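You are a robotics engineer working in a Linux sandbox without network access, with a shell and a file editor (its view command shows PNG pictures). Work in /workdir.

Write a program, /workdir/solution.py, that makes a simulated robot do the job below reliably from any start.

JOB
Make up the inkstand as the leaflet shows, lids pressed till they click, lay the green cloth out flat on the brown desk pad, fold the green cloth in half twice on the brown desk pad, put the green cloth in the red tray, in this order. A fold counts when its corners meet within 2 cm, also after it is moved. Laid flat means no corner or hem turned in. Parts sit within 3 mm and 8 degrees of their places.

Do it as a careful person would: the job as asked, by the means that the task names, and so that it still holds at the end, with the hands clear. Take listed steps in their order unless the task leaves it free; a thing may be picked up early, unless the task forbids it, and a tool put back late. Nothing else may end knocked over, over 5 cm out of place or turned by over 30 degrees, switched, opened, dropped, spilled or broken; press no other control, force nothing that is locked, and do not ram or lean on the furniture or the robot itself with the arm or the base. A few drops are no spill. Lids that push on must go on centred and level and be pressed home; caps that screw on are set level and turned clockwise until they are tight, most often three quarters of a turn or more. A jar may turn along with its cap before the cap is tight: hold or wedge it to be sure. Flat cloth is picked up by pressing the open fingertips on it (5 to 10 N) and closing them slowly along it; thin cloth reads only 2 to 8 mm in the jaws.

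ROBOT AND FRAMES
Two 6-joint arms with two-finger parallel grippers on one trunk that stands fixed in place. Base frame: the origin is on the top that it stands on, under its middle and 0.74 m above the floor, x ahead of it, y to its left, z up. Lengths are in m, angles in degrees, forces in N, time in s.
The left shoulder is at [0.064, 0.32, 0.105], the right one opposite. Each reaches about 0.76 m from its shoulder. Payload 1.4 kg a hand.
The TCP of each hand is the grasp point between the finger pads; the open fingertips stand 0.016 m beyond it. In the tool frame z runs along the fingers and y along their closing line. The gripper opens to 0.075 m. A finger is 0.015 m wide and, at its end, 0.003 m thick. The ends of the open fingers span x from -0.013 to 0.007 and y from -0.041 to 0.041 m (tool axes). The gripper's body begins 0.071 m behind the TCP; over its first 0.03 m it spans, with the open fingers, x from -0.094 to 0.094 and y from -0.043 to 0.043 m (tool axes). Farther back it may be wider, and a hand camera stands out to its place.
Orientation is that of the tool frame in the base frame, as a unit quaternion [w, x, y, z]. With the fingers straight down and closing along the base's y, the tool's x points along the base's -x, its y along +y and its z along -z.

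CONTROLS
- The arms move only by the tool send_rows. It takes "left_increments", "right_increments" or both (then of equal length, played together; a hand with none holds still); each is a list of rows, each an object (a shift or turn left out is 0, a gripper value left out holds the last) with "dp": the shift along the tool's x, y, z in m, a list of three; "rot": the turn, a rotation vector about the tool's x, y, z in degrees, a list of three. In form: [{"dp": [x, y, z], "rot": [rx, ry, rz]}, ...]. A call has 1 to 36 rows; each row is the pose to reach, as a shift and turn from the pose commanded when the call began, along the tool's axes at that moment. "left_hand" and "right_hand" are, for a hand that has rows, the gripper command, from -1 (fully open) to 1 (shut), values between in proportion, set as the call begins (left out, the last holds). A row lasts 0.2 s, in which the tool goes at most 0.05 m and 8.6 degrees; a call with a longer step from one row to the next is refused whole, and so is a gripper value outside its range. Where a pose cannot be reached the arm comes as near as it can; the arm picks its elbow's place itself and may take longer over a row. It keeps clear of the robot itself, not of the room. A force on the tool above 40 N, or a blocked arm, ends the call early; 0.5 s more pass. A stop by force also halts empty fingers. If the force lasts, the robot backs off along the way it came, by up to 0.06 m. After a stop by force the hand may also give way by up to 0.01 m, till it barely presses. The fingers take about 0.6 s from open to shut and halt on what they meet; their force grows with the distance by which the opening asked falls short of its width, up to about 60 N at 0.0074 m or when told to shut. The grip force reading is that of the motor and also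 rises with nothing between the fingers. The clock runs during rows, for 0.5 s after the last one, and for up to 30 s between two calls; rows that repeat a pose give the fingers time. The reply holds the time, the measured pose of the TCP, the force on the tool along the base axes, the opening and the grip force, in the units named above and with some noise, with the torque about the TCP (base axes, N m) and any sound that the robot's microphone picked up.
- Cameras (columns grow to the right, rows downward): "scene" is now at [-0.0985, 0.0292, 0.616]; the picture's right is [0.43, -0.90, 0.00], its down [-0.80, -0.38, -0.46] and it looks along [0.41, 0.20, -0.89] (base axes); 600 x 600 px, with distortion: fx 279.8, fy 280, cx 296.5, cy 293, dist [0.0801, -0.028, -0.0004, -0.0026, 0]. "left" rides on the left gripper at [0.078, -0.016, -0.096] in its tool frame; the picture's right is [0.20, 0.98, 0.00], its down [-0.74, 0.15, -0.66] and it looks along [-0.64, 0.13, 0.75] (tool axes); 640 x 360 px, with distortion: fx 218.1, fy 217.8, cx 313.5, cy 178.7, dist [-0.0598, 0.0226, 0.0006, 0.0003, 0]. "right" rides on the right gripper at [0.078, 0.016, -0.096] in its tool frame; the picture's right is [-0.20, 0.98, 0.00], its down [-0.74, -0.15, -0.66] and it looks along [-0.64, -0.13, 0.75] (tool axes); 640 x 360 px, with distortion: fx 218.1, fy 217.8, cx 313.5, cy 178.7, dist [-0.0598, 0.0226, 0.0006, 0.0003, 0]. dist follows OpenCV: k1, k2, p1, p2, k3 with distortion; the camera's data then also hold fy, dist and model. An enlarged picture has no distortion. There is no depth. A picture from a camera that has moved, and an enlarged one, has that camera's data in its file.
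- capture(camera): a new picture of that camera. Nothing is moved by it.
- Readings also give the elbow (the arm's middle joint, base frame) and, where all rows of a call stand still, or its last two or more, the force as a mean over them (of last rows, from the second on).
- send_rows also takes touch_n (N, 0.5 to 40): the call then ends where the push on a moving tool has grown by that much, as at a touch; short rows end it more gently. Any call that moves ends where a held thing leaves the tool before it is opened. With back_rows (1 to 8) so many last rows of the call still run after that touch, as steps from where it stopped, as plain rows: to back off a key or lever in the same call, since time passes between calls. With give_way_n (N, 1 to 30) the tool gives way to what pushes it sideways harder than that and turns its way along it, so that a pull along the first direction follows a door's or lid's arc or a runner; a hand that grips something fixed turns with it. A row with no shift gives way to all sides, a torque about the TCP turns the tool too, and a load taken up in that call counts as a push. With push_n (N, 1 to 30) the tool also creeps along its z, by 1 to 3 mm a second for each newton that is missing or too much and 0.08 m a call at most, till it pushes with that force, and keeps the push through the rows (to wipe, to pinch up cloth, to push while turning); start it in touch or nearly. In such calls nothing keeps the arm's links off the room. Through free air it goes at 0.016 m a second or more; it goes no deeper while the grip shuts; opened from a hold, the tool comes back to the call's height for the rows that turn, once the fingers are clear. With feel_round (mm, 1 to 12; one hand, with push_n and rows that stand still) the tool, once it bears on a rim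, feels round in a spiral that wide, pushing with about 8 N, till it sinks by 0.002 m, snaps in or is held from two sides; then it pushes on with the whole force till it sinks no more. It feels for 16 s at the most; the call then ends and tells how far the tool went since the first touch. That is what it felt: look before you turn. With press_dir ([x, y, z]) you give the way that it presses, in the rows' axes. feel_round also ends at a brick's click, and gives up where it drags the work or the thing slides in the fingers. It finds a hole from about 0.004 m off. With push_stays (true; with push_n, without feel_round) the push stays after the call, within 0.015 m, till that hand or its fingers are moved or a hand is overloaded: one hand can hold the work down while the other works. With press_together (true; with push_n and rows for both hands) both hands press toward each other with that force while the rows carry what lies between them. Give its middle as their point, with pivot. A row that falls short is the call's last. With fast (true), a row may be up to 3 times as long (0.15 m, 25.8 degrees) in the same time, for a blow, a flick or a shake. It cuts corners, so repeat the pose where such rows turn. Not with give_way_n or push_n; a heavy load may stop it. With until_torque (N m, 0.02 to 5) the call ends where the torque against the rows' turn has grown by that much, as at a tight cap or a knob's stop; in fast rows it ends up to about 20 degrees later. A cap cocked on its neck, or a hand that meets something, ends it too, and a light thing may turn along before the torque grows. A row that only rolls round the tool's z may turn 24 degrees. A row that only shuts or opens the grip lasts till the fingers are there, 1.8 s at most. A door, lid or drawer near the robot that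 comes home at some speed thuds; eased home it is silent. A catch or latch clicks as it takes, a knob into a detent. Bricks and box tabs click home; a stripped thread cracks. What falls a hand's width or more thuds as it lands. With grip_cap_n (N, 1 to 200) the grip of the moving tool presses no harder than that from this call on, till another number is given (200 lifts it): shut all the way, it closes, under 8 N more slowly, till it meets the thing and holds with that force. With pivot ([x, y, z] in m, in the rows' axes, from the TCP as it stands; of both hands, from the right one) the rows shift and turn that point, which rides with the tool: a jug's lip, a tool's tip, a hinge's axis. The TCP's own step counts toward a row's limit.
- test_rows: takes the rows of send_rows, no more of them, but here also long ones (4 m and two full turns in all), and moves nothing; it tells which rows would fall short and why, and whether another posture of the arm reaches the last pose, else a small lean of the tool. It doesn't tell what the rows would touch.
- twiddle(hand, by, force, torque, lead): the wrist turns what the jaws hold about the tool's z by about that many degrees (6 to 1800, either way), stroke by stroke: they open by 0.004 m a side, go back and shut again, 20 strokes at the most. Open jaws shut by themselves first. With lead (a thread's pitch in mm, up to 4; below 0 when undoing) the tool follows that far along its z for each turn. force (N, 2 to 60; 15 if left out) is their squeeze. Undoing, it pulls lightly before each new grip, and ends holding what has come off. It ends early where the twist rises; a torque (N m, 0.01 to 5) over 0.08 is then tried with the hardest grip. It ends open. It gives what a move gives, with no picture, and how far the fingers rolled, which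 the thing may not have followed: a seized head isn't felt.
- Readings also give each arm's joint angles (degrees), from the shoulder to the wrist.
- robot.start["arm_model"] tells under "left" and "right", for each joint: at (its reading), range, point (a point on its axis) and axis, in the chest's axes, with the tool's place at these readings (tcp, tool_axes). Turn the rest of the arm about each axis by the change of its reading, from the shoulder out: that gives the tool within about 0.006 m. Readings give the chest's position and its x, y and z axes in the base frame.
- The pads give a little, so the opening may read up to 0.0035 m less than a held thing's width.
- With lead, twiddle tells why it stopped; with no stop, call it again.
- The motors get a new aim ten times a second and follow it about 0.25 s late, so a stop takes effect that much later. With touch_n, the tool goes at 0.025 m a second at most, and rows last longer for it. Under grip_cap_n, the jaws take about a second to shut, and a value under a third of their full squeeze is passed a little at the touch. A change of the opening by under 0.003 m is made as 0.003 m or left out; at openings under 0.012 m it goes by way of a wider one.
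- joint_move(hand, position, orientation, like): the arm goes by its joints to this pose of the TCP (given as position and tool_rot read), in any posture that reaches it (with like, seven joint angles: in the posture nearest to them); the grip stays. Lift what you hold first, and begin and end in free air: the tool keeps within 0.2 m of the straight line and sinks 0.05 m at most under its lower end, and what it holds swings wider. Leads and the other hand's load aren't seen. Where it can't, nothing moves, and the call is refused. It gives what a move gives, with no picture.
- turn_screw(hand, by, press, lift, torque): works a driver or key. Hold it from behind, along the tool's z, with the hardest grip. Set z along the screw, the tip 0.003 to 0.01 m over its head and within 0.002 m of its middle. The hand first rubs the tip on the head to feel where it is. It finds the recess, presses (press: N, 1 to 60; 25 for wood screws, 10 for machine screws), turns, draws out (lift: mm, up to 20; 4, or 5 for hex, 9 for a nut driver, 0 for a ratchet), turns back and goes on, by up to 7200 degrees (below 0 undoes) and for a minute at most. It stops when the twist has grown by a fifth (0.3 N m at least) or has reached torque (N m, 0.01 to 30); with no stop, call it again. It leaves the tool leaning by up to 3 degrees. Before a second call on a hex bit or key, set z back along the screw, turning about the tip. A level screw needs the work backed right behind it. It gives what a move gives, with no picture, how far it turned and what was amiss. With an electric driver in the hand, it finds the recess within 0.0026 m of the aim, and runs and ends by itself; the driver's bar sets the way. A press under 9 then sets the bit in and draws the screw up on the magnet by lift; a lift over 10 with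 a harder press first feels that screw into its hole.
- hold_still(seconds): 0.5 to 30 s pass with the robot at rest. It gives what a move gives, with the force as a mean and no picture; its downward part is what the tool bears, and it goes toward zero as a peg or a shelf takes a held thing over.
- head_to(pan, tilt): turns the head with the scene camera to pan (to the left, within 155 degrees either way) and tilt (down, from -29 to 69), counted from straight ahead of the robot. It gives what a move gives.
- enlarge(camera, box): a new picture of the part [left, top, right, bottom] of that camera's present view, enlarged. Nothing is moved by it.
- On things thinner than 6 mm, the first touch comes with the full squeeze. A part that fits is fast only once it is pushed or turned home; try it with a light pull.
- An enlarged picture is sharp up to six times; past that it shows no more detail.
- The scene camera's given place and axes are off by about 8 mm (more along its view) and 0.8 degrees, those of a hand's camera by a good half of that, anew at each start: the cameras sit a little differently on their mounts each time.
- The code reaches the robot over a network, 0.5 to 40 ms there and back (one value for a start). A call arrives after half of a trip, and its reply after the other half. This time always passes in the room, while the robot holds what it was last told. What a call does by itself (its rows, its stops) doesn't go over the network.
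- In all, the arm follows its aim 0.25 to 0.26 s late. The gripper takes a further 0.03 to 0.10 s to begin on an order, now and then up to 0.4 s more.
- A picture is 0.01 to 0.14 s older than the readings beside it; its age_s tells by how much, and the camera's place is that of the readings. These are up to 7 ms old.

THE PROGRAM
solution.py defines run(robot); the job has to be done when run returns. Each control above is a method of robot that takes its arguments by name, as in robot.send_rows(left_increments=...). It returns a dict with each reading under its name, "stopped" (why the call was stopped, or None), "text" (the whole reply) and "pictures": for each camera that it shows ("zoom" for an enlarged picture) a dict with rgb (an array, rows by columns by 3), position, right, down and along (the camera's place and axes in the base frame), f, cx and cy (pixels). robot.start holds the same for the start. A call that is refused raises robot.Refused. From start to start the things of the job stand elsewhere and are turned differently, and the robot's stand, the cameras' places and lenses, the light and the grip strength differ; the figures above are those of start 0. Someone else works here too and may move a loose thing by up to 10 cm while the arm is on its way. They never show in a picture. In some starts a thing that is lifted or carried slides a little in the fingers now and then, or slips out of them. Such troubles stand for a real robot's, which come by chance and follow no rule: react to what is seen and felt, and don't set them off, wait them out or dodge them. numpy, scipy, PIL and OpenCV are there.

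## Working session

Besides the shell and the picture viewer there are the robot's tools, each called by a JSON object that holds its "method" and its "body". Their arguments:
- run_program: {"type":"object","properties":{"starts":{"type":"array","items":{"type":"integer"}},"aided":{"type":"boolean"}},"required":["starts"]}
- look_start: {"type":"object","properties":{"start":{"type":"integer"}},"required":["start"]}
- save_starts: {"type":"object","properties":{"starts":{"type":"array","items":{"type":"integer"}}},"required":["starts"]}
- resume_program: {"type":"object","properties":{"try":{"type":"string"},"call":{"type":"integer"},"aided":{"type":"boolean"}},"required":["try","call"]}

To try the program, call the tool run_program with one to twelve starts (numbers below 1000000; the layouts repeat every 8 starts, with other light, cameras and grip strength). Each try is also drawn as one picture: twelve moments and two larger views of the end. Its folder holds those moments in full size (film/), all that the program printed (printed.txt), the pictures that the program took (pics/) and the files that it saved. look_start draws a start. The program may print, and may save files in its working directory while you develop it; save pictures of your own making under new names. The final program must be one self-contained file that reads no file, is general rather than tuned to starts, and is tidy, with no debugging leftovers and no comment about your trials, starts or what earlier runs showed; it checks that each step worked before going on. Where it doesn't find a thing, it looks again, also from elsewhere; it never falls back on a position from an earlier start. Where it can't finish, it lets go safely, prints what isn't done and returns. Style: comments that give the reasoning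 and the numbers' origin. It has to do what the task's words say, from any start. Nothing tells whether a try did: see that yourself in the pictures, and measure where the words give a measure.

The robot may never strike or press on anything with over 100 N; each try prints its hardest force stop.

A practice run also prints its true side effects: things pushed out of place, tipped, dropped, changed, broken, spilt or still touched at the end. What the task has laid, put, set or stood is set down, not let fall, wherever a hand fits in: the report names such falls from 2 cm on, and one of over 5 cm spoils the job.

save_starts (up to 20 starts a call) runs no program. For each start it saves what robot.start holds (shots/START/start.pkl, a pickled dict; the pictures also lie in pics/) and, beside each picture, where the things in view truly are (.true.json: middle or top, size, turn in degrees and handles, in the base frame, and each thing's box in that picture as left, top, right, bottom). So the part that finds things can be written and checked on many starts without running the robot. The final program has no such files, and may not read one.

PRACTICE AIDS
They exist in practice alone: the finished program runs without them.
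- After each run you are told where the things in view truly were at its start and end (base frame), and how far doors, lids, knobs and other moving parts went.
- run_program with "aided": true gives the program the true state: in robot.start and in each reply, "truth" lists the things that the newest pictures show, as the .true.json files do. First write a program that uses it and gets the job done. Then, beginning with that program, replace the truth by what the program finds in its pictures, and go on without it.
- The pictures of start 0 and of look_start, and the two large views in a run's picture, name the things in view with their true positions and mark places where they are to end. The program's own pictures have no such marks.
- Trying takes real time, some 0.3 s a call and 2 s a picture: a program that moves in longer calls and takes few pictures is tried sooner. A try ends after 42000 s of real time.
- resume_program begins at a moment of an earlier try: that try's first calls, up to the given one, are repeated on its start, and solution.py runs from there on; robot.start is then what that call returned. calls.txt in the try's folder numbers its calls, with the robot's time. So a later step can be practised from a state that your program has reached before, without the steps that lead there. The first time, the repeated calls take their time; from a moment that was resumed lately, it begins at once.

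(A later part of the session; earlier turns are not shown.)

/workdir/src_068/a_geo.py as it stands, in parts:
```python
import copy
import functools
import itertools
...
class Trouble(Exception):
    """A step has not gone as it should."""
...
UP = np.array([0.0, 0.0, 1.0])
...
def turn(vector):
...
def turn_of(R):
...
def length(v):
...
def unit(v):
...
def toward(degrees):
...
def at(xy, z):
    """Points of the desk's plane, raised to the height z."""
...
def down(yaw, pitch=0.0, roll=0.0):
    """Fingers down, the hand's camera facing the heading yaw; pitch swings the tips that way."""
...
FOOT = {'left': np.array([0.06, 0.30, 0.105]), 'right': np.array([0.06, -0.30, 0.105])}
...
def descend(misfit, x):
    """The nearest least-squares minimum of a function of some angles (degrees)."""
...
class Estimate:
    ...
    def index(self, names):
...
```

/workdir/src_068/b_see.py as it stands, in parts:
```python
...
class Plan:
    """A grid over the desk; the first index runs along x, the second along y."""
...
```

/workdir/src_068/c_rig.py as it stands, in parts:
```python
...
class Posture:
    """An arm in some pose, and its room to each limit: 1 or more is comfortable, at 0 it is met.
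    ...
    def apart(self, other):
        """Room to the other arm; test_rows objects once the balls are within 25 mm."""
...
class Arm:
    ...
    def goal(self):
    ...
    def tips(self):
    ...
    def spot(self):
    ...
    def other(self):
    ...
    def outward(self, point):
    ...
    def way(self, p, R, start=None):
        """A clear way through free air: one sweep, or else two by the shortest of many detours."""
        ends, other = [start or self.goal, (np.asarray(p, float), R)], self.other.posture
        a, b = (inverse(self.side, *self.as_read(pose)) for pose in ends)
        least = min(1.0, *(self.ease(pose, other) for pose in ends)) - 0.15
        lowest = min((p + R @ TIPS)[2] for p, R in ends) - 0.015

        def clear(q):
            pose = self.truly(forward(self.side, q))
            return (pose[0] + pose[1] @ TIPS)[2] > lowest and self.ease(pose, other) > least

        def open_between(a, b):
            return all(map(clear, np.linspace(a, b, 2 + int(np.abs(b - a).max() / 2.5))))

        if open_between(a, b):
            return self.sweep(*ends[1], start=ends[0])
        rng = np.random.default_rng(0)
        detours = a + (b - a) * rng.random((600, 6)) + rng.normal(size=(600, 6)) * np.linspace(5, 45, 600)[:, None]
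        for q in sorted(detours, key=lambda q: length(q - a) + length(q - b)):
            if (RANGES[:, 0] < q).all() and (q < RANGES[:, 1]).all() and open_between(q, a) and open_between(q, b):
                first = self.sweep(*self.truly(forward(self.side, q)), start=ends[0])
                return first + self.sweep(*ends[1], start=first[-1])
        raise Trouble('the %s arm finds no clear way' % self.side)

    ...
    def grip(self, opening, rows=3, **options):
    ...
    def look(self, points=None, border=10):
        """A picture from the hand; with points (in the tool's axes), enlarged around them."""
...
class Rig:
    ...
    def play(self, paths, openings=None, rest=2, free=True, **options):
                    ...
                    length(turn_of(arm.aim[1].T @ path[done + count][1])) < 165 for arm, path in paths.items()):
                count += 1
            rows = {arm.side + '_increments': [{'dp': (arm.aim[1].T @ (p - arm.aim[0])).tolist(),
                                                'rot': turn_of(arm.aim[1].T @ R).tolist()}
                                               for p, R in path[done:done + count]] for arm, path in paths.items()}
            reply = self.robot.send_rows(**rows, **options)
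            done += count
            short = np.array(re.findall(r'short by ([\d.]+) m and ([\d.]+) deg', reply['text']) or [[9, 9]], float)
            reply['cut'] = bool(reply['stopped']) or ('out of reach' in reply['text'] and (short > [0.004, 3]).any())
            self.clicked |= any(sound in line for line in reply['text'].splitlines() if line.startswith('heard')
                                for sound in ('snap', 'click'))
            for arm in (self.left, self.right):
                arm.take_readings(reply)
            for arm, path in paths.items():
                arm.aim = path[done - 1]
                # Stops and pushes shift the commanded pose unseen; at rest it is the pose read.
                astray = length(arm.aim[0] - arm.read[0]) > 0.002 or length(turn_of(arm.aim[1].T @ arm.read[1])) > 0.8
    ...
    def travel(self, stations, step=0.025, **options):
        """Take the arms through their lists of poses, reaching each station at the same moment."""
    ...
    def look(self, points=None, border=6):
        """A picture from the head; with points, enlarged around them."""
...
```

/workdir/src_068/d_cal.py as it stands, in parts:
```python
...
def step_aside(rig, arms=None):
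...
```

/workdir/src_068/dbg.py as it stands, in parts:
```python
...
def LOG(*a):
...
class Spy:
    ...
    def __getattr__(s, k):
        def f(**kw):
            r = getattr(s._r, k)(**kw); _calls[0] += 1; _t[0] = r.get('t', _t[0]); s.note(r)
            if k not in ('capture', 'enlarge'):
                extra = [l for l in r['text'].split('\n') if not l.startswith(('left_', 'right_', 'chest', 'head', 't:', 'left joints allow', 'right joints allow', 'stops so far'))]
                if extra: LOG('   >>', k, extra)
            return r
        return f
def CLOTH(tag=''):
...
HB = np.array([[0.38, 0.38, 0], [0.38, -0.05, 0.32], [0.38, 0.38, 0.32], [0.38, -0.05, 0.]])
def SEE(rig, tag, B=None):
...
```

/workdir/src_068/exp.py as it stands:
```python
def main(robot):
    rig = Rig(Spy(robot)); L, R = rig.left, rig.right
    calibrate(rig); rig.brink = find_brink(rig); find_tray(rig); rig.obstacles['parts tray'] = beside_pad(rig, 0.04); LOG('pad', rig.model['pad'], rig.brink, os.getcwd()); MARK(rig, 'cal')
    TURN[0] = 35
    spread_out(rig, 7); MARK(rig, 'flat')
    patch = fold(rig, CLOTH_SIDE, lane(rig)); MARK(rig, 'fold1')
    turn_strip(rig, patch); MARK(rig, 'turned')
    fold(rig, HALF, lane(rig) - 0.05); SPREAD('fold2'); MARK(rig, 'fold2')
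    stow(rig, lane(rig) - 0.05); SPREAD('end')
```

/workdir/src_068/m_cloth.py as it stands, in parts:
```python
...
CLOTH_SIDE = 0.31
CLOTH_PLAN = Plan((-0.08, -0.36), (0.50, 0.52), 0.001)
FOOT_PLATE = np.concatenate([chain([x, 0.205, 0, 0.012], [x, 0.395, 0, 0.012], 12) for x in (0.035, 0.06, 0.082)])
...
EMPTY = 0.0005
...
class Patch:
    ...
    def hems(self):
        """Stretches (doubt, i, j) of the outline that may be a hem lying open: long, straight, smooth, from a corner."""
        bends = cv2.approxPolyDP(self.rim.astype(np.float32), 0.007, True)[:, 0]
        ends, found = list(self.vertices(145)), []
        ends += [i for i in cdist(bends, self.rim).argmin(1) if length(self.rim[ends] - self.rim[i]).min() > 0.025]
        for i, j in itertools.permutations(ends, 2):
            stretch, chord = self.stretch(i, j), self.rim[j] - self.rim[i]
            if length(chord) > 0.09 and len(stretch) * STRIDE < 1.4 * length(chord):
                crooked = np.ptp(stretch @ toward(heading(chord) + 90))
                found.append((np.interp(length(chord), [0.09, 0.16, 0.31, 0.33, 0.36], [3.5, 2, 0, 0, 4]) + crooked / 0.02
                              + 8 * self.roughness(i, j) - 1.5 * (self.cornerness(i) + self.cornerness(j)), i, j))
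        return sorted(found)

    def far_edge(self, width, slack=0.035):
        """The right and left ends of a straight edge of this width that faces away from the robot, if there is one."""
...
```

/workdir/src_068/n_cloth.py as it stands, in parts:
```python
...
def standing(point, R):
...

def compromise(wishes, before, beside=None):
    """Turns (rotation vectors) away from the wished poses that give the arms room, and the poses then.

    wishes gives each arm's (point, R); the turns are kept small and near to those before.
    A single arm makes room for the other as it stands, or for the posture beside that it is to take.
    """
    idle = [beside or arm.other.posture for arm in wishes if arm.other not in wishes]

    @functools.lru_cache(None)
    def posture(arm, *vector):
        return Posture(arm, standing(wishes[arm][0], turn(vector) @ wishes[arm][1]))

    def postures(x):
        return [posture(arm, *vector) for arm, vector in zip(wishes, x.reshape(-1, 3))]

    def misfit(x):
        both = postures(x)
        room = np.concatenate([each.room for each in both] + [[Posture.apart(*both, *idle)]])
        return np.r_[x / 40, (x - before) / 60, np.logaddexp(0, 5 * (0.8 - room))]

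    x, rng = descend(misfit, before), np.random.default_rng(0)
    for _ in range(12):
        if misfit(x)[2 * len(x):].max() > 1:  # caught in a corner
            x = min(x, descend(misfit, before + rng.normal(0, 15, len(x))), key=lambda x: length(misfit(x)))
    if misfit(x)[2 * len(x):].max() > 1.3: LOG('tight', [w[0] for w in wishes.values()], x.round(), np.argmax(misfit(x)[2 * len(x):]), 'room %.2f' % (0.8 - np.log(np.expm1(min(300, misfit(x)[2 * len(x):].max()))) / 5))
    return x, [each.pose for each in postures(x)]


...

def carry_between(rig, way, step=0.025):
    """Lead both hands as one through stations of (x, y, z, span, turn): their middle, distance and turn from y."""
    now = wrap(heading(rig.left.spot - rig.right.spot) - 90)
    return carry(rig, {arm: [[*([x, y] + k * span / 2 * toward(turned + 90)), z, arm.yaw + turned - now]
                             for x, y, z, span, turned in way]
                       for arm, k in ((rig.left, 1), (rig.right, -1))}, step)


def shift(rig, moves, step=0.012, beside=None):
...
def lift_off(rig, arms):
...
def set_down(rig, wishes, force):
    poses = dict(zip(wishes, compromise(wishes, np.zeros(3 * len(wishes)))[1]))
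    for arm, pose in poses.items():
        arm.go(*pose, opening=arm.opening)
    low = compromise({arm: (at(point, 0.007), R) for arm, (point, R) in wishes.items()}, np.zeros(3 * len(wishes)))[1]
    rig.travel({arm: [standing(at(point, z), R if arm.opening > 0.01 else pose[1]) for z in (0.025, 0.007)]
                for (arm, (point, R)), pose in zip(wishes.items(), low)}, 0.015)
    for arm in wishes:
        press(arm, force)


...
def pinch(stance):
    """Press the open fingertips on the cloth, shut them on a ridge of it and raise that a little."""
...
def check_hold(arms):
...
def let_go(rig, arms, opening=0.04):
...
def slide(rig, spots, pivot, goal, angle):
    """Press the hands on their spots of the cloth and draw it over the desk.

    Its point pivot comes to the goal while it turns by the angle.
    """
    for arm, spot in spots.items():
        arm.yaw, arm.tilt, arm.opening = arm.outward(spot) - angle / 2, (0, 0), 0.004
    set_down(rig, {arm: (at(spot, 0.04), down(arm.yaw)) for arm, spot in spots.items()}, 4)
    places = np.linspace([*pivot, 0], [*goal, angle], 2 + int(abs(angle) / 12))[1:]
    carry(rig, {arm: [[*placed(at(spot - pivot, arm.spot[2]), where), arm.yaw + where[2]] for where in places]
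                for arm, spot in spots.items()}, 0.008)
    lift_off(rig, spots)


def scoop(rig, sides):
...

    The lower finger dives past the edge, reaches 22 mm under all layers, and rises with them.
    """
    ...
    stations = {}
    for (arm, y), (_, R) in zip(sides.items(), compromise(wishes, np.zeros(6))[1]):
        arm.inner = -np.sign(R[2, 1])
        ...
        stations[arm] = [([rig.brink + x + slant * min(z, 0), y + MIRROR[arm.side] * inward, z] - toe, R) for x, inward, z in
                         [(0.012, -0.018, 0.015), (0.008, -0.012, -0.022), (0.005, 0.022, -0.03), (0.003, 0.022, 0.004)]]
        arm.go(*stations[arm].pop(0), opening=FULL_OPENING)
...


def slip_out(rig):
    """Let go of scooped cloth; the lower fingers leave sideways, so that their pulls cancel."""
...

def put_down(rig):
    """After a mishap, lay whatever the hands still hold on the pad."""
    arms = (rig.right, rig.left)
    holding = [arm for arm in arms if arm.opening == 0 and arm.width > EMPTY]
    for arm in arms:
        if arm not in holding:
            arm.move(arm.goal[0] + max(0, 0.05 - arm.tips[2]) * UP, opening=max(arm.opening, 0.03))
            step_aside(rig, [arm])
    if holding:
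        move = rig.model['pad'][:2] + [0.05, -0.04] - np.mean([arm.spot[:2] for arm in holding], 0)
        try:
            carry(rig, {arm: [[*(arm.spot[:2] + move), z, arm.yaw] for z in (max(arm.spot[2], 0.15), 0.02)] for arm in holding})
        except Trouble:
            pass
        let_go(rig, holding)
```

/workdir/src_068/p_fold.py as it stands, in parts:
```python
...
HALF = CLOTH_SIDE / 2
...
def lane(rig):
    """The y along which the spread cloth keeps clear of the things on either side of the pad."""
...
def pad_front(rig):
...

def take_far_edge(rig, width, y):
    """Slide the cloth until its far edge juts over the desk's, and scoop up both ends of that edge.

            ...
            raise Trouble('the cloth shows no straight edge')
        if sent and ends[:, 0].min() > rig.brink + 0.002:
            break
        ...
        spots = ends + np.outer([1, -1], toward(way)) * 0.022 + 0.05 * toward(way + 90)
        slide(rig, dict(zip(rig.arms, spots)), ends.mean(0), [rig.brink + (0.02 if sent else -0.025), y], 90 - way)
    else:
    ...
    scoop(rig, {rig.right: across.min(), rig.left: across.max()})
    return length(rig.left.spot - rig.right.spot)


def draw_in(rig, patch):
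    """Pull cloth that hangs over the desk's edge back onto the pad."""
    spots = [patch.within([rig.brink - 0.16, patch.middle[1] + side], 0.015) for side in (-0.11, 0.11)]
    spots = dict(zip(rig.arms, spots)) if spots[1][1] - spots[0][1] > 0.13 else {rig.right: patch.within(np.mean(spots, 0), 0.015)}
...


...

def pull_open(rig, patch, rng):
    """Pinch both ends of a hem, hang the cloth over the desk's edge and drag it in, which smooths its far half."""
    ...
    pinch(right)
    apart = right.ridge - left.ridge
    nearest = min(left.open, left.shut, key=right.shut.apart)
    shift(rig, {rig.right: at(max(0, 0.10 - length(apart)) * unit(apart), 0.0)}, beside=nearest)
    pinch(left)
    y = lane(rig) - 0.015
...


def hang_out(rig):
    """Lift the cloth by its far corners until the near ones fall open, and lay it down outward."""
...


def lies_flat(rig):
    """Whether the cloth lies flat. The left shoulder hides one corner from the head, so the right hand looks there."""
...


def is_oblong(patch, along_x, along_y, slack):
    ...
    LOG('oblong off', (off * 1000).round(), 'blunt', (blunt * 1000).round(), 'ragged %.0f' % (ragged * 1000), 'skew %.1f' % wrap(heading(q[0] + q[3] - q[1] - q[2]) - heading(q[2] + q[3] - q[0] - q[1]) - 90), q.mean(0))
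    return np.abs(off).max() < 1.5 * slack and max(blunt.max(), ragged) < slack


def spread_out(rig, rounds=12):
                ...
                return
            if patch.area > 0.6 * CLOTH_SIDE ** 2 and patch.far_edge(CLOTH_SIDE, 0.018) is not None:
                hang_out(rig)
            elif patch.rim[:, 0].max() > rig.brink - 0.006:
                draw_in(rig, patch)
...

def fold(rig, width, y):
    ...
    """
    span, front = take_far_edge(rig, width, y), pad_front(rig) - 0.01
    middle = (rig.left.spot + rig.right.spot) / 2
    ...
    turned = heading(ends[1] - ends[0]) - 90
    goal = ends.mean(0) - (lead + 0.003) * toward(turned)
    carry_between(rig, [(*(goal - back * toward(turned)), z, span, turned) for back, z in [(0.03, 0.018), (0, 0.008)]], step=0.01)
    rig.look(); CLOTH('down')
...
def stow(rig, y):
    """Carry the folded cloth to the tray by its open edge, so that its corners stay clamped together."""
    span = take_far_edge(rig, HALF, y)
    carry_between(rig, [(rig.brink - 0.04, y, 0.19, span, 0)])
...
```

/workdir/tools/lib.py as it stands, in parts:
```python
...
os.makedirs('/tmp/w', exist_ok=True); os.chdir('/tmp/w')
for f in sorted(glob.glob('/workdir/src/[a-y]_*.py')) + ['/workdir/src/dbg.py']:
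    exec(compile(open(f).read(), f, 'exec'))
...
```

View /workdir/pics/m.png

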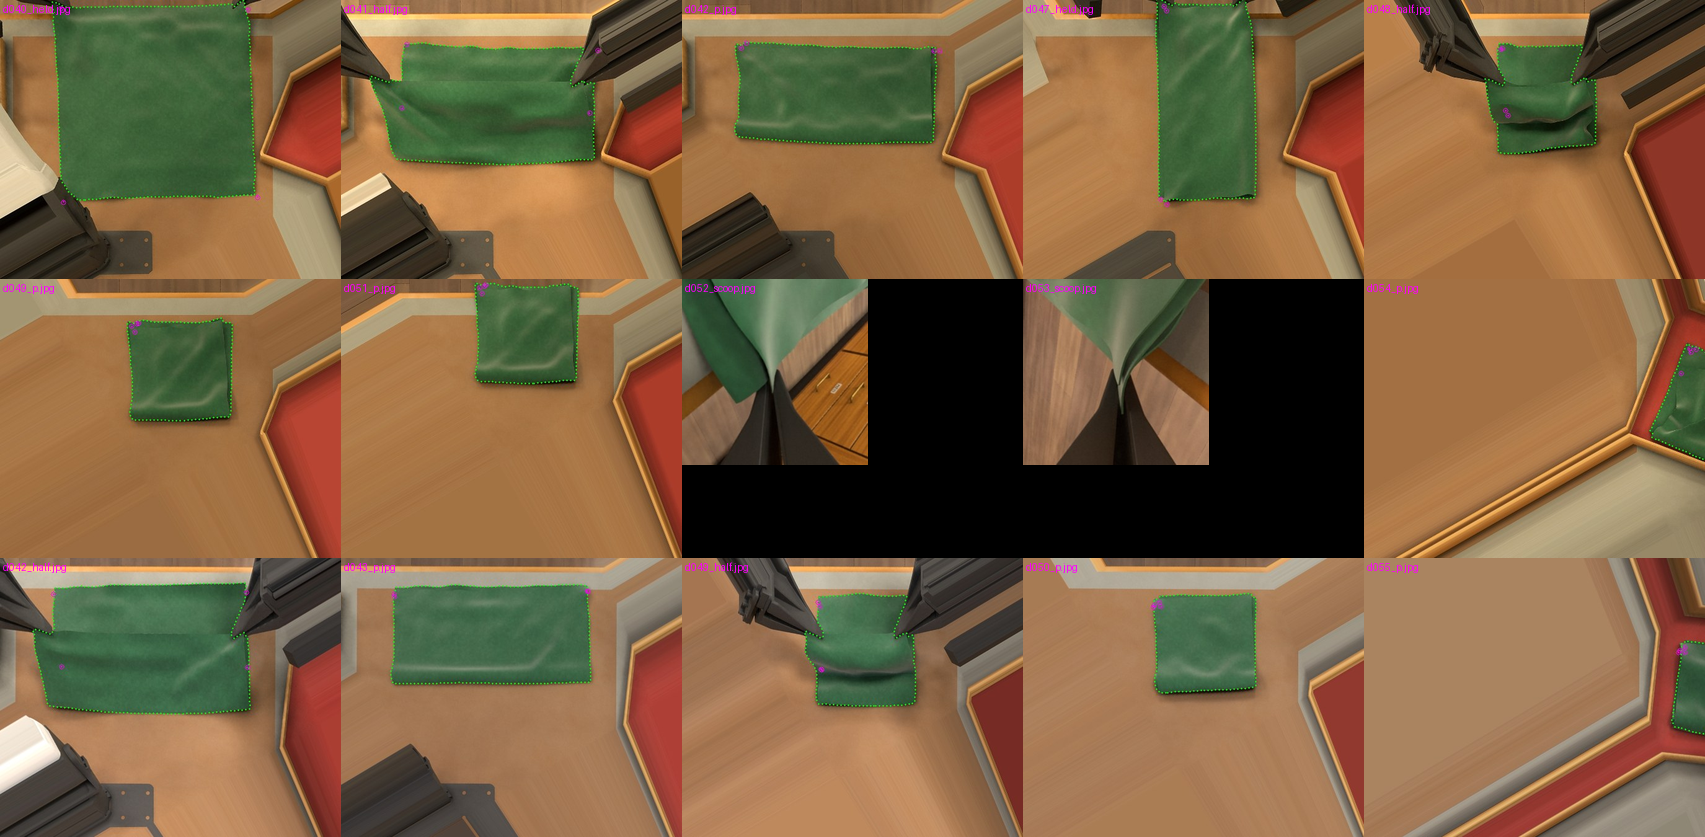

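```bash
cd /workdir && python3 - <<'EOF'
p='/workdir/src/n_cloth.py'; s=open(p).read()
a=s.index("def compromise("); b=s.index("def carry_between(")
s=s[:a]+'''def compromise(wishes, before=None, beside=None):
    """Turns (rotation vectors) away from the wished poses that give the arms room; the poses then, and that room.

    wishes gives each arm's (point, R); the turns are kept small and near to those before.
    A single arm makes room for the other as it stands, or for the posture beside that it is to take.
    """
    idle = [beside or arm.other.posture for arm in wishes if arm.other not in wishes]
    before = np.zeros(3 * len(wishes)) if before is None else before

    @functools.lru_cache(None)
    def posture(arm, *vector):
        return Posture(arm, standing(wishes[arm][0], turn(vector) @ wishes[arm][1]))

    def postures(x):
        return [posture(arm, *vector) for arm, vector in zip(wishes, x.reshape(-1, 3))]

    def room(x):
        both = postures(x)
        return np.concatenate([each.room for each in both] + [[Posture.apart(*both, *idle)]])

    def misfit(x):
        return np.r_[x / 40, (x - before) / 60, np.logaddexp(0, 5 * (0.8 - room(x)))]

    x, rng = descend(misfit, before), np.random.default_rng(0)
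    for _ in range(12):
        if room(x).min() < 0.7:  # caught in a corner
            x = min(x, descend(misfit, before + rng.normal(0, 15, len(x))), key=lambda x: length(misfit(x)))
    if room(x).min() < 0.6: LOG('tight', [w[0] for w in wishes.values()], x.round(), np.argmin(room(x)), 'room %.2f' % room(x).min())
    if room(x).min() < 0.4:
        raise Trouble('the arms have no room')
    return x, [each.pose for each in postures(x)]


def carry(rig, routes, step=0.025, beside=None):
    """Lead the fingertips along routes of (x, y, z, yaw), leaning no more than the arms need."""
    routes = {arm: np.array([[*arm.spot, arm.yaw], *route], float) for arm, route in routes.items()}
    counts = np.max([length(np.diff(route, axis=0) / [0.03, 0.03, 0.04, 20]) for route in routes.values()], 0)
    fine = [np.concatenate([np.linspace(a, b, int(n) + 2)[1:] for a, b, n in zip(route, route[1:], counts)])
            for route in routes.values()]
    turns = np.concatenate([turn_of(arm.goal[1] @ down(arm.yaw, *arm.tilt).T) for arm in routes])
    stations = []
    for points in zip(*fine):
        turns, poses = compromise({arm: (p[:3], down(p[3], *arm.tilt)) for arm, p in zip(routes, points)}, turns, beside)
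        stations.append(poses)
    for arm, route in routes.items():
        arm.yaw = route[-1, 3]
    return rig.travel(dict(zip(routes, zip(*stations))), step, free=False)


'''+s[b:]
s=s.replace('''give the arms room; the poses then, and that room.''','''give the arms room, and the poses then.''')
s=s.replace(", np.zeros(3 * len(wishes)))[1]",")[1]").replace("compromise(wishes, np.zeros(6))","compromise(wishes)")
s=s.replace("""for arm, spot in spots.items()}, 4)
""","""for arm, spot in spots.items()}, 6); f0 = [arm.force.round() for arm in spots]
""").replace("at(spot - pivot, arm.spot[2]), where)","at(spot - pivot, arm.spot[2] - 0.001), where)").replace("""0.008)
    lift_off(rig, spots)
""","""0.008); f1 = [arm.force.round() for arm in spots]
    lift_off(rig, spots); LOG('   slide', *f0, '|', *f1, '|', *[arm.force.round() for arm in spots])
""")
s=s.replace("""reaches 22 mm under all layers, and rises with them.""","""reaches 25 mm under all layers, rises with them and moves a little
    way in over the desk.""")
s=s.replace("[(0.012, -0.018, 0.015), (0.008, -0.012, -0.022), (0.005, 0.022, -0.03), (0.003, 0.022, 0.004)]]","[(0.012, -0.018, 0.015), (0.008, -0.012, -0.026), (0.005, 0.025, -0.033), (0.003, 0.025, 0.004),\n                          (-0.002, 0.025, 0.004)]]")
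a=s.index("def put_down(")
s=s[:a]+'''def put_down(rig):
    """After a mishap, lay whatever the hands still hold on the pad."""
    holding = [arm for arm in rig.arms if arm.opening == 0 and arm.width > EMPTY and arm.tips[2] > 0.04]
    empty = [arm for arm in rig.arms if arm not in holding]
    for arm in empty:
        arm.grip(max(arm.opening, 0.03))
        arm.move(arm.goal[0] + max(0, 0.06 - arm.tips[2]) * unit(UP - arm.goal[1][:, 2]))
    for arm in empty:
        step_aside(rig, [arm])
    if holding:
        move = rig.model['pad'][:2] + [0.05, -0.04] - np.mean([arm.spot[:2] for arm in holding], 0)
        try:
            carry(rig, {arm: [[*(arm.spot[:2] + move), z, arm.yaw] for z in (max(arm.spot[2], 0.15), 0.02)] for arm in holding})
        except Trouble:
            pass
        let_go(rig, holding)
'''
open(p,'w').write(s)

p='/workdir/src/c_rig.py'; s=open(p).read()
s=s.replace("(short > [0.004, 3]).any())","(short > [0.004, 6]).any())")
open(p,'w').write(s)

p='/workdir/src/m_cloth.py'; s=open(p).read()
s=s.replace("""                found.append((np.interp(""","""                whole = abs(length(chord) - CLOTH_SIDE) < 0.017 and crooked < 0.015 and self.area > 0.6 * CLOTH_SIDE ** 2
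                found.append((-4 * whole + np.interp(""")
s=s.replace("CLOTH_PLAN = Plan((-0.08, -0.36), (0.50, 0.52), 0.001)","CLOTH_PLAN = Plan((-0.08, -0.36), (0.50, 0.52), 0.001)")
open(p,'w').write(s)

p='/workdir/src/p_fold.py'; s=open(p).read()
s=s.replace("def take_far_edge(rig, width, y):","def take_far_edge(rig, width, y, jut):")
s=s.replace("ends[:, 0].min() > rig.brink + 0.002:","ends[:, 0].min() > rig.brink - 0.004:")
s=s.replace("(0.02 if sent else -0.025)","(jut if sent else -0.025)")
s=s.replace("""    return length(rig.left.spot - rig.right.spot)


def draw_in""","""    return length(rig.left.spot - rig.right.spot), across.max() - rig.left.spot[1]


def draw_in""")
a=s.index("    apart = right.ridge - left.ridge"); b=s.index("    pinch(left)")
s=s[:a]+'''    make_room(rig, right, left)
'''+s[b:]
s=s.replace('''def pull_open(''','''def make_room(rig, first, second):
    """Lean the hand that has pinched away from where the other will, and draw it back no more than it must."""
    nearest = min(second.open, second.shut, key=first.shut.apart)
    for back in np.arange(0, 0.1, 0.015):
        move = at(back * unit(first.ridge - second.ridge), back / 3)
        with contextlib.suppress(Trouble):
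            wish = (first.arm.spot + move, down(first.yaw, first.pitch))
            if length(compromise({first.arm: wish}, beside=nearest)[0]) < 45:
                return shift(rig, {first.arm: move}, beside=nearest)
    raise Trouble('the hands are in each other\\'s way')


def pull_open(''')
a=s.index("def hang_out("); b=s.index("def lies_flat(")
s=s[:a]+'''def hang_out(rig, width):
    """Lift the cloth by its far corners until the near ones fall open, and lay it down outward.

    The hem must trail as it lands, or it tucks under; so the cloth is laid too far out and then drawn back.
    """
    y, near, far = lane(rig), FOOT['left'][0] + 0.14, rig.brink + 0.06  # no nearer can the left hand be held that high
    span, _ = take_far_edge(rig, width, y, 0.017)
    carry_between(rig, [(x, y, z, span, 0) for x, z in [(rig.brink - 0.02, 0.15), (near + 0.1, 0.325), (near, 0.325)]])
    rig.robot.hold_still(seconds=1.5); SEE(rig, 'hang', HB - [0.15, 0, 0])
    way = [(near, 0.295), (near + 0.08, 0.262), (far - 0.025, 0.045), (far, 0.008)]
    carry_between(rig, [(x, y, z, span, 0) for x, z in way], step=0.015)
    check_hold(rig.arms)
    slip_out(rig); rig.look(); CLOTH('laid')
    spots = {rig.right: np.array([far - 0.262, y - width / 2 + 0.025]), rig.left: np.array([far - 0.255, y + 0.10])}
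    slide(rig, spots, [far + 0.016, y], [pad_front(rig), y], 0)


'''+s[b:]
s=s.replace("""    return np.abs(off).max() < 1.5 * slack and max(blunt.max(), ragged) < slack
""","""    return max(np.ptp(off) / 1.7, abs(off.mean()), blunt.max(), ragged) < slack
""")
s=s.replace("""            if patch.area > 0.6 * CLOTH_SIDE ** 2 and patch.far_edge(CLOTH_SIDE, 0.018) is not None:
                hang_out(rig)
""","""            edge = patch.far_edge(CLOTH_SIDE, 0.08) if patch.area > 0.6 * CLOTH_SIDE ** 2 else None
            width = 0 if edge is None else length(edge[1] - edge[0])
            # A strip that is turned in along one side stays so until the cloth is hung by that side or the other.
            hung = width > CLOTH_SIDE - 0.018 or (width > 0 and not hung)
            if hung:
                hang_out(rig, width)
""")
s=s.replace("""                draw_in(rig, patch)
""","""                draw_in(rig, patch)
                hung = width > 0
""")
s=s.replace("""    rng = np.random.default_rng(0)
    for k in range(rounds):""","""    rng, hung = np.random.default_rng(0), False
    for k in range(rounds):""")
s=s.replace("span, front = take_far_edge(rig, width, y), pad_front(rig) - 0.01","(span, inset), front = take_far_edge(rig, width, y, 0.017 if width > HALF else 0.021), pad_front(rig) - 0.01")
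s=s.replace("""    goal = ends.mean(0) - (lead + 0.003) * toward(turned)
""","""    goal = ends[1] - (lead + 0.003) * toward(turned) - (span / 2 + inset) * toward(turned + 90)  # the right end may be hidden
""")
s=s.replace("span = take_far_edge(rig, HALF, y)","span, _ = take_far_edge(rig, HALF, y, 0.025)")
open(p,'w').write(s)
p='/workdir/src/a_geo.py'; s=open(p).read()
s=s.replace("import copy\n","import contextlib\nimport copy\n",1)
open(p,'w').write(s)
p='/workdir/src/dbg.py'; s=open(p).read()
s=s.replace("""                if extra: LOG('   >>', k, extra)
""","""                if extra: LOG('   >>', k, extra)
                if any('would meet' in l or 'leant' in l for l in extra): LOG('   POSES', [r[a + b] for a in ('left', 'right') for b in ('_position', '_tool_rot', '_width')])
""")
open(p,'w').write(s)
EOF
grep -n "def shift" -A3 src/n_cloth.py; sed -i 's/spread_out(rig, 7)/spread_out(rig, 9)/' src/exp.py; tools/b.sh
```

```text
74:def shift(rig, moves, step=0.012, beside=None):
75-    return carry(rig, {arm: [[*(arm.spot + move), arm.yaw]] for arm, move in moves.items()}, step, beside)
76-
77-
```

{"method": "run_program", "body": {"starts": [8,9,10,11,12,13,14,15], "aided": true}}

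```text
start 8: the program ran to its end; ended at 430 s after 258 calls; force stops 0; side effects: signing cloth is still touched; picture: runs/069_start8/film.png
truly, at the start (base frame, m): inkstand base middle [0.11, 0.538, 0.015], turned 94.0 degrees; inkwell middle [0.278, 0.631, 0.027], turned 97.0 degrees; pen socket middle [0.375, 0.525, 0.022], turned 92.0 degrees; desk pen middle [0.355, 0.474, 0.066], turned 92.0 degrees; inkwell middle [0.35, 0.634, 0.027], turned 88.0 degrees; pen socket middle [0.259, 0.522, 0.022], turned 92.0 degrees; desk pen middle [0.283, 0.471, 0.066], turned 92.0 degrees; sand shaker middle [0.317, 0.524, 0.028], turned 92.0 degrees; inkwell lid middle [0.351, 0.574, 0.015], turned 92.0 degrees; inkwell lid middle [0.279, 0.571, 0.015], turned 92.0 degrees; green cloth middle [0.185, 0.217, 0.025], its own corners [[0.276, 0.157, 0.006], [0.256, 0.236, 0.001], [0.128, 0.3, 0.001], [0.152, 0.144, 0.001]], 18% lying open; brown desk pad top [0.2, 0.215, 0.0], turned 90.0 degrees; red tray inside top [0.235, -0.137, 0.005], turned 90.0 degrees; inkstand leaflet middle [-0.139, 0.569, 0.133], turned 78.0 degrees; red tray middle [0.235, -0.137, 0.011], turned 90.0 degrees; inkstand parts tray middle [0.316, 0.558, 0.019], turned 92.0 degrees
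truly, at the end (base frame, m): inkstand base middle [0.11, 0.538, 0.015], turned 94.0 degrees; inkwell middle [0.278, 0.631, 0.027], turned 97.0 degrees; inkwell middle [0.35, 0.634, 0.027], turned 88.0 degrees; pen socket middle [0.259, 0.522, 0.022], turned 92.0 degrees; desk pen middle [0.283, 0.471, 0.066], turned 92.0 degrees; sand shaker middle [0.317, 0.524, 0.028], turned 92.0 degrees; inkwell lid middle [0.351, 0.574, 0.015], turned 92.0 degrees; inkwell lid middle [0.279, 0.571, 0.015], turned 92.0 degrees; green cloth middle [0.245, 0.207, 0.002], its own corners [[0.413, 0.063, 0.001], [0.388, 0.374, 0.001], [0.094, 0.352, 0.001], [0.099, 0.04, 0.001]], 98% lying open; brown desk pad top [0.2, 0.215, 0.0], turned 90.0 degrees; red tray inside top [0.235, -0.137, 0.005], turned 90.0 degrees; red tray middle [0.235, -0.137, 0.011], turned 90.0 degrees; inkstand parts tray middle [0.316, 0.558, 0.019], turned 92.0 degrees; inkstand leaflet middle [-0.139, 0.569, 0.133], turned 78.0 degrees

start 9: the program ran to its end; ended at 642 s after 378 calls; force stops 0; side effects: none; picture: runs/069_start9/film.png
truly, at the start (base frame, m): inkstand base middle [0.113, 0.559, 0.015], turned 86.0 degrees; inkwell middle [0.294, 0.633, 0.027], turned 88.0 degrees; pen socket middle [0.374, 0.513, 0.022], turned 83.0 degrees; desk pen middle [0.346, 0.465, 0.066], turned 83.0 degrees; inkwell middle [0.366, 0.624, 0.027], turned 79.0 degrees; pen socket middle [0.26, 0.527, 0.022], turned 83.0 degrees; desk pen middle [0.275, 0.474, 0.066], turned 83.0 degrees; sand shaker middle [0.317, 0.52, 0.028], turned 83.0 degrees; inkwell lid middle [0.358, 0.564, 0.015], turned 83.0 degrees; inkwell lid middle [0.287, 0.573, 0.015], turned 83.0 degrees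; green cloth middle [0.185, 0.217, 0.025], its own corners [[0.276, 0.157, 0.006], [0.256, 0.236, 0.001], [0.128, 0.3, 0.001], [0.152, 0.144, 0.001]], 18% lying open; brown desk pad top [0.2, 0.215, 0.0], turned 90.0 degrees; red tray inside top [0.264, -0.156, 0.005], turned 95.0 degrees; red tray middle [0.264, -0.156, 0.011], turned 95.0 degrees; inkstand parts tray middle [0.321, 0.554, 0.019], turned 83.0 degrees; inkstand leaflet middle [-0.153, 0.447, 0.133], turned 82.0 degrees
truly, at the end (base frame, m): inkstand base middle [0.113, 0.559, 0.015], turned 86.0 degrees; inkwell middle [0.294, 0.633, 0.027], turned 88.0 degrees; pen socket middle [0.374, 0.513, 0.022], turned 83.0 degrees; desk pen middle [0.346, 0.465, 0.066], turned 83.0 degrees; inkwell middle [0.366, 0.624, 0.027], turned 79.0 degrees; pen socket middle [0.26, 0.527, 0.022], turned 83.0 degrees; desk pen middle [0.275, 0.474, 0.066], turned 83.0 degrees; sand shaker middle [0.317, 0.52, 0.028], turned 83.0 degrees; inkwell lid middle [0.358, 0.564, 0.015], turned 83.0 degrees; inkwell lid middle [0.287, 0.573, 0.015], turned 83.0 degrees; green cloth middle [0.214, 0.173, 0.003], its own corners [[0.128, 0.075, 0.002], [0.13, 0.312, 0.022], [0.352, 0.331, 0.002], [0.351, 0.073, 0.033]], 76% lying open; brown desk pad top [0.2, 0.215, 0.0], turned 90.0 degrees; red tray inside top [0.264, -0.156, 0.005], turned 95.0 degrees; red tray middle [0.264, -0.156, 0.011], turned 95.0 degrees; inkstand parts tray middle [0.321, 0.554, 0.019], turned 83.0 degrees

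start 10: the program ran to its end; ended at 343 s after 209 calls; force stops 0; side effects: signing cloth is still touched; picture: runs/069_start10/film.png
truly, at the start (base frame, m): inkstand base middle [0.108, 0.549, 0.015], turned 91.0 degrees; inkwell middle [0.267, 0.623, 0.027], turned 97.0 degrees; pen socket middle [0.364, 0.516, 0.022], turned 92.0 degrees; desk pen middle [0.344, 0.465, 0.066], turned 92.0 degrees; inkwell middle [0.339, 0.625, 0.027], turned 88.0 degrees; pen socket middle [0.249, 0.513, 0.022], turned 92.0 degrees; desk pen middle [0.272, 0.463, 0.066], turned 92.0 degrees; sand shaker middle [0.307, 0.515, 0.028], turned 92.0 degrees; inkwell lid middle [0.341, 0.565, 0.015], turned 92.0 degrees; inkwell lid middle [0.269, 0.563, 0.015], turned 92.0 degrees; green cloth middle [0.185, 0.217, 0.025], its own corners [[0.276, 0.157, 0.006], [0.256, 0.236, 0.001], [0.128, 0.3, 0.001], [0.152, 0.144, 0.001]], 18% lying open; brown desk pad top [0.2, 0.215, 0.0], turned 90.0 degrees; red tray inside top [0.275, -0.128, 0.005], turned 69.0 degrees; red tray middle [0.275, -0.128, 0.011], turned 69.0 degrees; inkstand leaflet middle [-0.145, 0.495, 0.133], turned 89.0 degrees; inkstand parts tray middle [0.306, 0.549, 0.019], turned 92.0 degrees
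truly, at the end (base frame, m): inkstand base middle [0.108, 0.549, 0.015], turned 91.0 degrees; inkwell middle [0.267, 0.623, 0.027], turned 97.0 degrees; inkwell middle [0.339, 0.625, 0.027], turned 88.0 degrees; pen socket middle [0.249, 0.513, 0.022], turned 92.0 degrees; desk pen middle [0.272, 0.463, 0.066], turned 92.0 degrees; sand shaker middle [0.307, 0.515, 0.028], turned 92.0 degrees; inkwell lid middle [0.341, 0.565, 0.015], turned 92.0 degrees; inkwell lid middle [0.269, 0.563, 0.015], turned 92.0 degrees; green cloth middle [0.187, 0.172, 0.011], its own corners [[0.221, 0.156, 0.001], [0.248, 0.215, 0.001], [0.163, 0.05, 0.005], [0.162, 0.254, 0.022]], 22% lying open; brown desk pad top [0.2, 0.215, 0.0], turned 90.0 degrees; red tray inside top [0.275, -0.128, 0.005], turned 69.0 degrees; red tray middle [0.275, -0.128, 0.011], turned 69.0 degrees; inkstand parts tray middle [0.306, 0.549, 0.019], turned 92.0 degrees; inkstand leaflet middle [-0.145, 0.495, 0.133], turned 89.0 degrees

start 11: the program ran to its end; ended at 689 s after 411 calls; force stops 0; side effects: signing cloth is still touched; picture: runs/069_start11/film.png
truly, at the start (base frame, m): inkstand base middle [0.092, 0.551, 0.015], turned 105.0 degrees; inkwell middle [0.281, 0.644, 0.027], turned 92.0 degrees; pen socket middle [0.368, 0.53, 0.022], turned 87.0 degrees; desk pen middle [0.344, 0.481, 0.066], turned 87.0 degrees; inkwell middle [0.353, 0.64, 0.027], turned 83.0 degrees; pen socket middle [0.253, 0.537, 0.022], turned 87.0 degrees; desk pen middle [0.272, 0.485, 0.066], turned 87.0 degrees; sand shaker middle [0.311, 0.534, 0.028], turned 87.0 degrees; inkwell lid middle [0.349, 0.581, 0.015], turned 87.0 degrees; inkwell lid middle [0.278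, 0.584, 0.015], turned 87.0 degrees; green cloth middle [0.185, 0.217, 0.025], its own corners [[0.276, 0.157, 0.006], [0.256, 0.236, 0.001], [0.128, 0.3, 0.001], [0.152, 0.144, 0.001]], 18% lying open; brown desk pad top [0.2, 0.215, 0.0], turned 90.0 degrees; red tray inside top [0.245, -0.132, 0.005], turned 84.0 degrees; inkstand parts tray middle [0.313, 0.568, 0.019], turned 87.0 degrees; red tray middle [0.245, -0.132, 0.011], turned 84.0 degrees; inkstand leaflet middle [-0.14, 0.514, 0.133], turned 88.0 degrees
truly, at the end (base frame, m): inkstand base middle [0.092, 0.551, 0.015], turned 105.0 degrees; inkwell middle [0.281, 0.644, 0.027], turned 92.0 degrees; pen socket middle [0.368, 0.53, 0.022], turned 87.0 degrees; desk pen middle [0.344, 0.481, 0.066], turned 87.0 degrees; inkwell middle [0.353, 0.64, 0.027], turned 83.0 degrees; pen socket middle [0.253, 0.537, 0.022], turned 87.0 degrees; desk pen middle [0.272, 0.485, 0.066], turned 87.0 degrees; sand shaker middle [0.311, 0.534, 0.028], turned 87.0 degrees; inkwell lid middle [0.349, 0.581, 0.015], turned 87.0 degrees; inkwell lid middle [0.278, 0.584, 0.015], turned 87.0 degrees; green cloth middle [0.252, 0.152, 0.004], its own corners [[0.104, 0.101, 0.001], [0.097, 0.277, 0.017], [0.402, 0.289, 0.002], [0.408, 0.085, 0.001]], 75% lying open; brown desk pad top [0.2, 0.215, 0.0], turned 90.0 degrees; red tray inside top [0.245, -0.132, 0.005], turned 84.0 degrees; red tray middle [0.245, -0.132, 0.011], turned 84.0 degrees

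start 12: the program ran to its end; ended at 374 s after 222 calls; force stops 0; side effects: signing cloth is still touched; picture: runs/069_start12/film.png
truly, at the start (base frame, m): inkstand base middle [0.097, 0.565, 0.015], turned 79.0 degrees; inkwell middle [0.264, 0.61, 0.027], turned 95.0 degrees; pen socket middle [0.358, 0.501, 0.022], turned 90.0 degrees; desk pen middle [0.336, 0.45, 0.066], turned 90.0 degrees; inkwell middle [0.336, 0.61, 0.027], turned 86.0 degrees; pen socket middle [0.242, 0.501, 0.022], turned 90.0 degrees; desk pen middle [0.264, 0.45, 0.066], turned 90.0 degrees; sand shaker middle [0.3, 0.501, 0.028], turned 90.0 degrees; inkwell lid middle [0.336, 0.55, 0.015], turned 90.0 degrees; inkwell lid middle [0.264, 0.55, 0.015], turned 90.0 degrees; green cloth middle [0.185, 0.217, 0.025], its own corners [[0.276, 0.157, 0.006], [0.256, 0.236, 0.001], [0.128, 0.3, 0.001], [0.152, 0.144, 0.001]], 18% lying open; brown desk pad top [0.2, 0.215, 0.0], turned 90.0 degrees; red tray inside top [0.287, -0.12, 0.005], turned 97.0 degrees; red tray middle [0.287, -0.12, 0.011], turned 97.0 degrees; inkstand leaflet middle [-0.144, 0.504, 0.133], turned 88.0 degrees; inkstand parts tray middle [0.3, 0.535, 0.019], turned 90.0 degrees
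truly, at the end (base frame, m): inkstand base middle [0.097, 0.565, 0.015], turned 79.0 degrees; inkwell middle [0.264, 0.61, 0.027], turned 95.0 degrees; pen socket middle [0.358, 0.501, 0.022], turned 90.0 degrees; desk pen middle [0.336, 0.45, 0.066], turned 90.0 degrees; inkwell middle [0.336, 0.61, 0.027], turned 86.0 degrees; pen socket middle [0.242, 0.501, 0.022], turned 90.0 degrees; desk pen middle [0.264, 0.45, 0.066], turned 90.0 degrees; sand shaker middle [0.3, 0.501, 0.028], turned 90.0 degrees; inkwell lid middle [0.336, 0.55, 0.015], turned 90.0 degrees; inkwell lid middle [0.264, 0.55, 0.015], turned 90.0 degrees; green cloth middle [0.239, 0.188, 0.002], its own corners [[0.397, 0.037, 0.007], [0.086, 0.032, 0.002], [0.094, 0.34, 0.006], [0.387, 0.35, 0.001]], 97% lying open; brown desk pad top [0.2, 0.215, 0.0], turned 90.0 degrees; red tray inside top [0.287, -0.12, 0.005], turned 97.0 degrees; red tray middle [0.287, -0.12, 0.011], turned 97.0 degrees; inkstand parts tray middle [0.3, 0.535, 0.019], turned 90.0 degrees; inkstand leaflet middle [-0.144, 0.504, 0.133], turned 88.0 degrees

start 13: the program ran to its end; ended at 823 s after 456 calls; force stops 0; side effects: signing cloth is still touched; picture: runs/069_start13/film.png
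truly, at the start (base frame, m): inkstand base middle [0.112, 0.537, 0.015], turned 93.0 degrees; inkwell middle [0.264, 0.61, 0.027], turned 95.0 degrees; pen socket middle [0.358, 0.501, 0.022], turned 90.0 degrees; desk pen middle [0.336, 0.45, 0.066], turned 90.0 degrees; inkwell middle [0.336, 0.61, 0.027], turned 86.0 degrees; pen socket middle [0.242, 0.501, 0.022], turned 90.0 degrees; desk pen middle [0.264, 0.45, 0.066], turned 90.0 degrees; sand shaker middle [0.3, 0.501, 0.028], turned 90.0 degrees; inkwell lid middle [0.336, 0.55, 0.015], turned 90.0 degrees; inkwell lid middle [0.264, 0.55, 0.015], turned 90.0 degrees; green cloth middle [0.185, 0.217, 0.025], its own corners [[0.276, 0.157, 0.006], [0.256, 0.236, 0.001], [0.128, 0.3, 0.001], [0.152, 0.144, 0.001]], 18% lying open; brown desk pad top [0.2, 0.215, 0.0], turned 90.0 degrees; red tray inside top [0.273, -0.152, 0.005], turned 83.0 degrees; inkstand parts tray middle [0.3, 0.535, 0.019], turned 90.0 degrees; red tray middle [0.273, -0.152, 0.011], turned 83.0 degrees; inkstand leaflet middle [-0.114, 0.584, 0.133], turned 88.0 degrees
truly, at the end (base frame, m): inkstand base middle [0.112, 0.537, 0.015], turned 93.0 degrees; inkwell middle [0.264, 0.61, 0.027], turned 95.0 degrees; inkwell middle [0.336, 0.61, 0.027], turned 86.0 degrees; pen socket middle [0.242, 0.501, 0.022], turned 90.0 degrees; desk pen middle [0.264, 0.45, 0.066], turned 90.0 degrees; sand shaker middle [0.3, 0.501, 0.028], turned 90.0 degrees; inkwell lid middle [0.336, 0.55, 0.015], turned 90.0 degrees; inkwell lid middle [0.264, 0.55, 0.015], turned 90.0 degrees; green cloth middle [0.241, 0.213, 0.002], its own corners [[0.412, 0.074, 0.005], [0.381, 0.384, 0.001], [0.095, 0.356, 0.002], [0.1, 0.043, 0.001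]], 96% lying open; brown desk pad top [0.2, 0.215, 0.0], turned 90.0 degrees; red tray inside top [0.273, -0.152, 0.005], turned 83.0 degrees; red tray middle [0.273, -0.152, 0.011], turned 83.0 degrees; inkstand parts tray middle [0.3, 0.535, 0.019], turned 90.0 degrees; inkstand leaflet middle [-0.114, 0.584, 0.133], turned 88.0 degrees

start 14: the program ran to its end; ended at 585 s after 347 calls; force stops 0; side effects: signing cloth is still touched; picture: runs/069_start14/film.png
truly, at the start (base frame, m): inkstand base middle [0.123, 0.567, 0.015], turned 90.0 degrees; inkwell middle [0.281, 0.623, 0.027], turned 93.0 degrees; pen socket middle [0.371, 0.512, 0.022], turned 88.0 degrees; desk pen middle [0.348, 0.461, 0.066], turned 88.0 degrees; inkwell middle [0.353, 0.621, 0.027], turned 84.0 degrees; pen socket middle [0.256, 0.515, 0.022], turned 88.0 degrees; desk pen middle [0.276, 0.463, 0.066], turned 88.0 degrees; sand shaker middle [0.314, 0.513, 0.028], turned 88.0 degrees; inkwell lid middle [0.351, 0.561, 0.015], turned 88.0 degrees; inkwell lid middle [0.279, 0.563, 0.015], turned 88.0 degrees; green cloth middle [0.185, 0.217, 0.025], its own corners [[0.276, 0.157, 0.006], [0.256, 0.236, 0.001], [0.128, 0.3, 0.001], [0.152, 0.144, 0.001]], 18% lying open; brown desk pad top [0.2, 0.215, 0.0], turned 90.0 degrees; red tray inside top [0.269, -0.143, 0.005], turned 74.0 degrees; inkstand parts tray middle [0.315, 0.547, 0.019], turned 88.0 degrees; red tray middle [0.269, -0.143, 0.011], turned 74.0 degrees; inkstand leaflet middle [-0.158, 0.525, 0.133], turned 80.0 degrees
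truly, at the end (base frame, m): inkstand base middle [0.123, 0.567, 0.015], turned 90.0 degrees; inkwell middle [0.281, 0.623, 0.027], turned 93.0 degrees; pen socket middle [0.371, 0.512, 0.022], turned 88.0 degrees; desk pen middle [0.348, 0.461, 0.066], turned 88.0 degrees; inkwell middle [0.353, 0.621, 0.027], turned 84.0 degrees; pen socket middle [0.256, 0.515, 0.022], turned 88.0 degrees; desk pen middle [0.276, 0.463, 0.066], turned 88.0 degrees; sand shaker middle [0.314, 0.513, 0.028], turned 88.0 degrees; inkwell lid middle [0.351, 0.561, 0.015], turned 88.0 degrees; inkwell lid middle [0.279, 0.563, 0.015], turned 88.0 degrees; green cloth middle [0.219, 0.202, 0.003], its own corners [[0.357, 0.277, 0.001], [0.374, 0.064, 0.001], [0.124, 0.05, 0.006], [0.115, 0.282, 0.018]], 73% lying open; brown desk pad top [0.2, 0.215, 0.0], turned 90.0 degrees; red tray inside top [0.269, -0.143, 0.005], turned 74.0 degrees; red tray middle [0.269, -0.143, 0.011], turned 74.0 degrees; inkstand parts tray middle [0.315, 0.547, 0.019], turned 88.0 degrees

start 15: the program ran to its end; ended at 515 s after 289 calls; force stops 0; side effects: signing cloth is still touched; picture: runs/069_start15/film.png
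truly, at the start (base frame, m): inkstand base middle [0.102, 0.561, 0.015], turned 79.0 degrees; inkwell middle [0.264, 0.61, 0.027], turned 95.0 degrees; pen socket middle [0.358, 0.501, 0.022], turned 90.0 degrees; desk pen middle [0.336, 0.45, 0.066], turned 90.0 degrees; inkwell middle [0.336, 0.61, 0.027], turned 86.0 degrees; pen socket middle [0.242, 0.501, 0.022], turned 90.0 degrees; desk pen middle [0.264, 0.45, 0.066], turned 90.0 degrees; sand shaker middle [0.3, 0.501, 0.028], turned 90.0 degrees; inkwell lid middle [0.336, 0.55, 0.015], turned 90.0 degrees; inkwell lid middle [0.264, 0.55, 0.015], turned 90.0 degrees; green cloth middle [0.185, 0.217, 0.025], its own corners [[0.276, 0.157, 0.006], [0.256, 0.236, 0.001], [0.128, 0.3, 0.001], [0.152, 0.144, 0.001]], 18% lying open; brown desk pad top [0.2, 0.215, 0.0], turned 90.0 degrees; red tray inside top [0.303, -0.144, 0.005], turned 93.0 degrees; red tray middle [0.303, -0.144, 0.011], turned 93.0 degrees; inkstand parts tray middle [0.3, 0.535, 0.019], turned 90.0 degrees; inkstand leaflet middle [-0.151, 0.446, 0.133], turned 94.0 degrees
truly, at the end (base frame, m): inkstand base middle [0.102, 0.561, 0.015], turned 79.0 degrees; inkwell middle [0.264, 0.61, 0.027], turned 95.0 degrees; pen socket middle [0.358, 0.501, 0.022], turned 90.0 degrees; desk pen middle [0.336, 0.45, 0.066], turned 90.0 degrees; inkwell middle [0.336, 0.61, 0.027], turned 86.0 degrees; pen socket middle [0.242, 0.501, 0.022], turned 90.0 degrees; desk pen middle [0.264, 0.45, 0.066], turned 90.0 degrees; sand shaker middle [0.3, 0.501, 0.028], turned 90.0 degrees; inkwell lid middle [0.336, 0.55, 0.015], turned 90.0 degrees; inkwell lid middle [0.264, 0.55, 0.015], turned 90.0 degrees; green cloth middle [0.251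, 0.145, 0.002], its own corners [[0.405, 0.061, 0.017], [0.403, 0.291, 0.007], [0.095, 0.282, 0.008], [0.103, 0.068, 0.01]], 83% lying open; brown desk pad top [0.2, 0.215, 0.0], turned 90.0 degrees; red tray inside top [0.303, -0.144, 0.005], turned 93.0 degrees; red tray middle [0.303, -0.144, 0.011], turned 93.0 degrees; inkstand parts tray middle [0.3, 0.535, 0.019], turned 90.0 degrees
```

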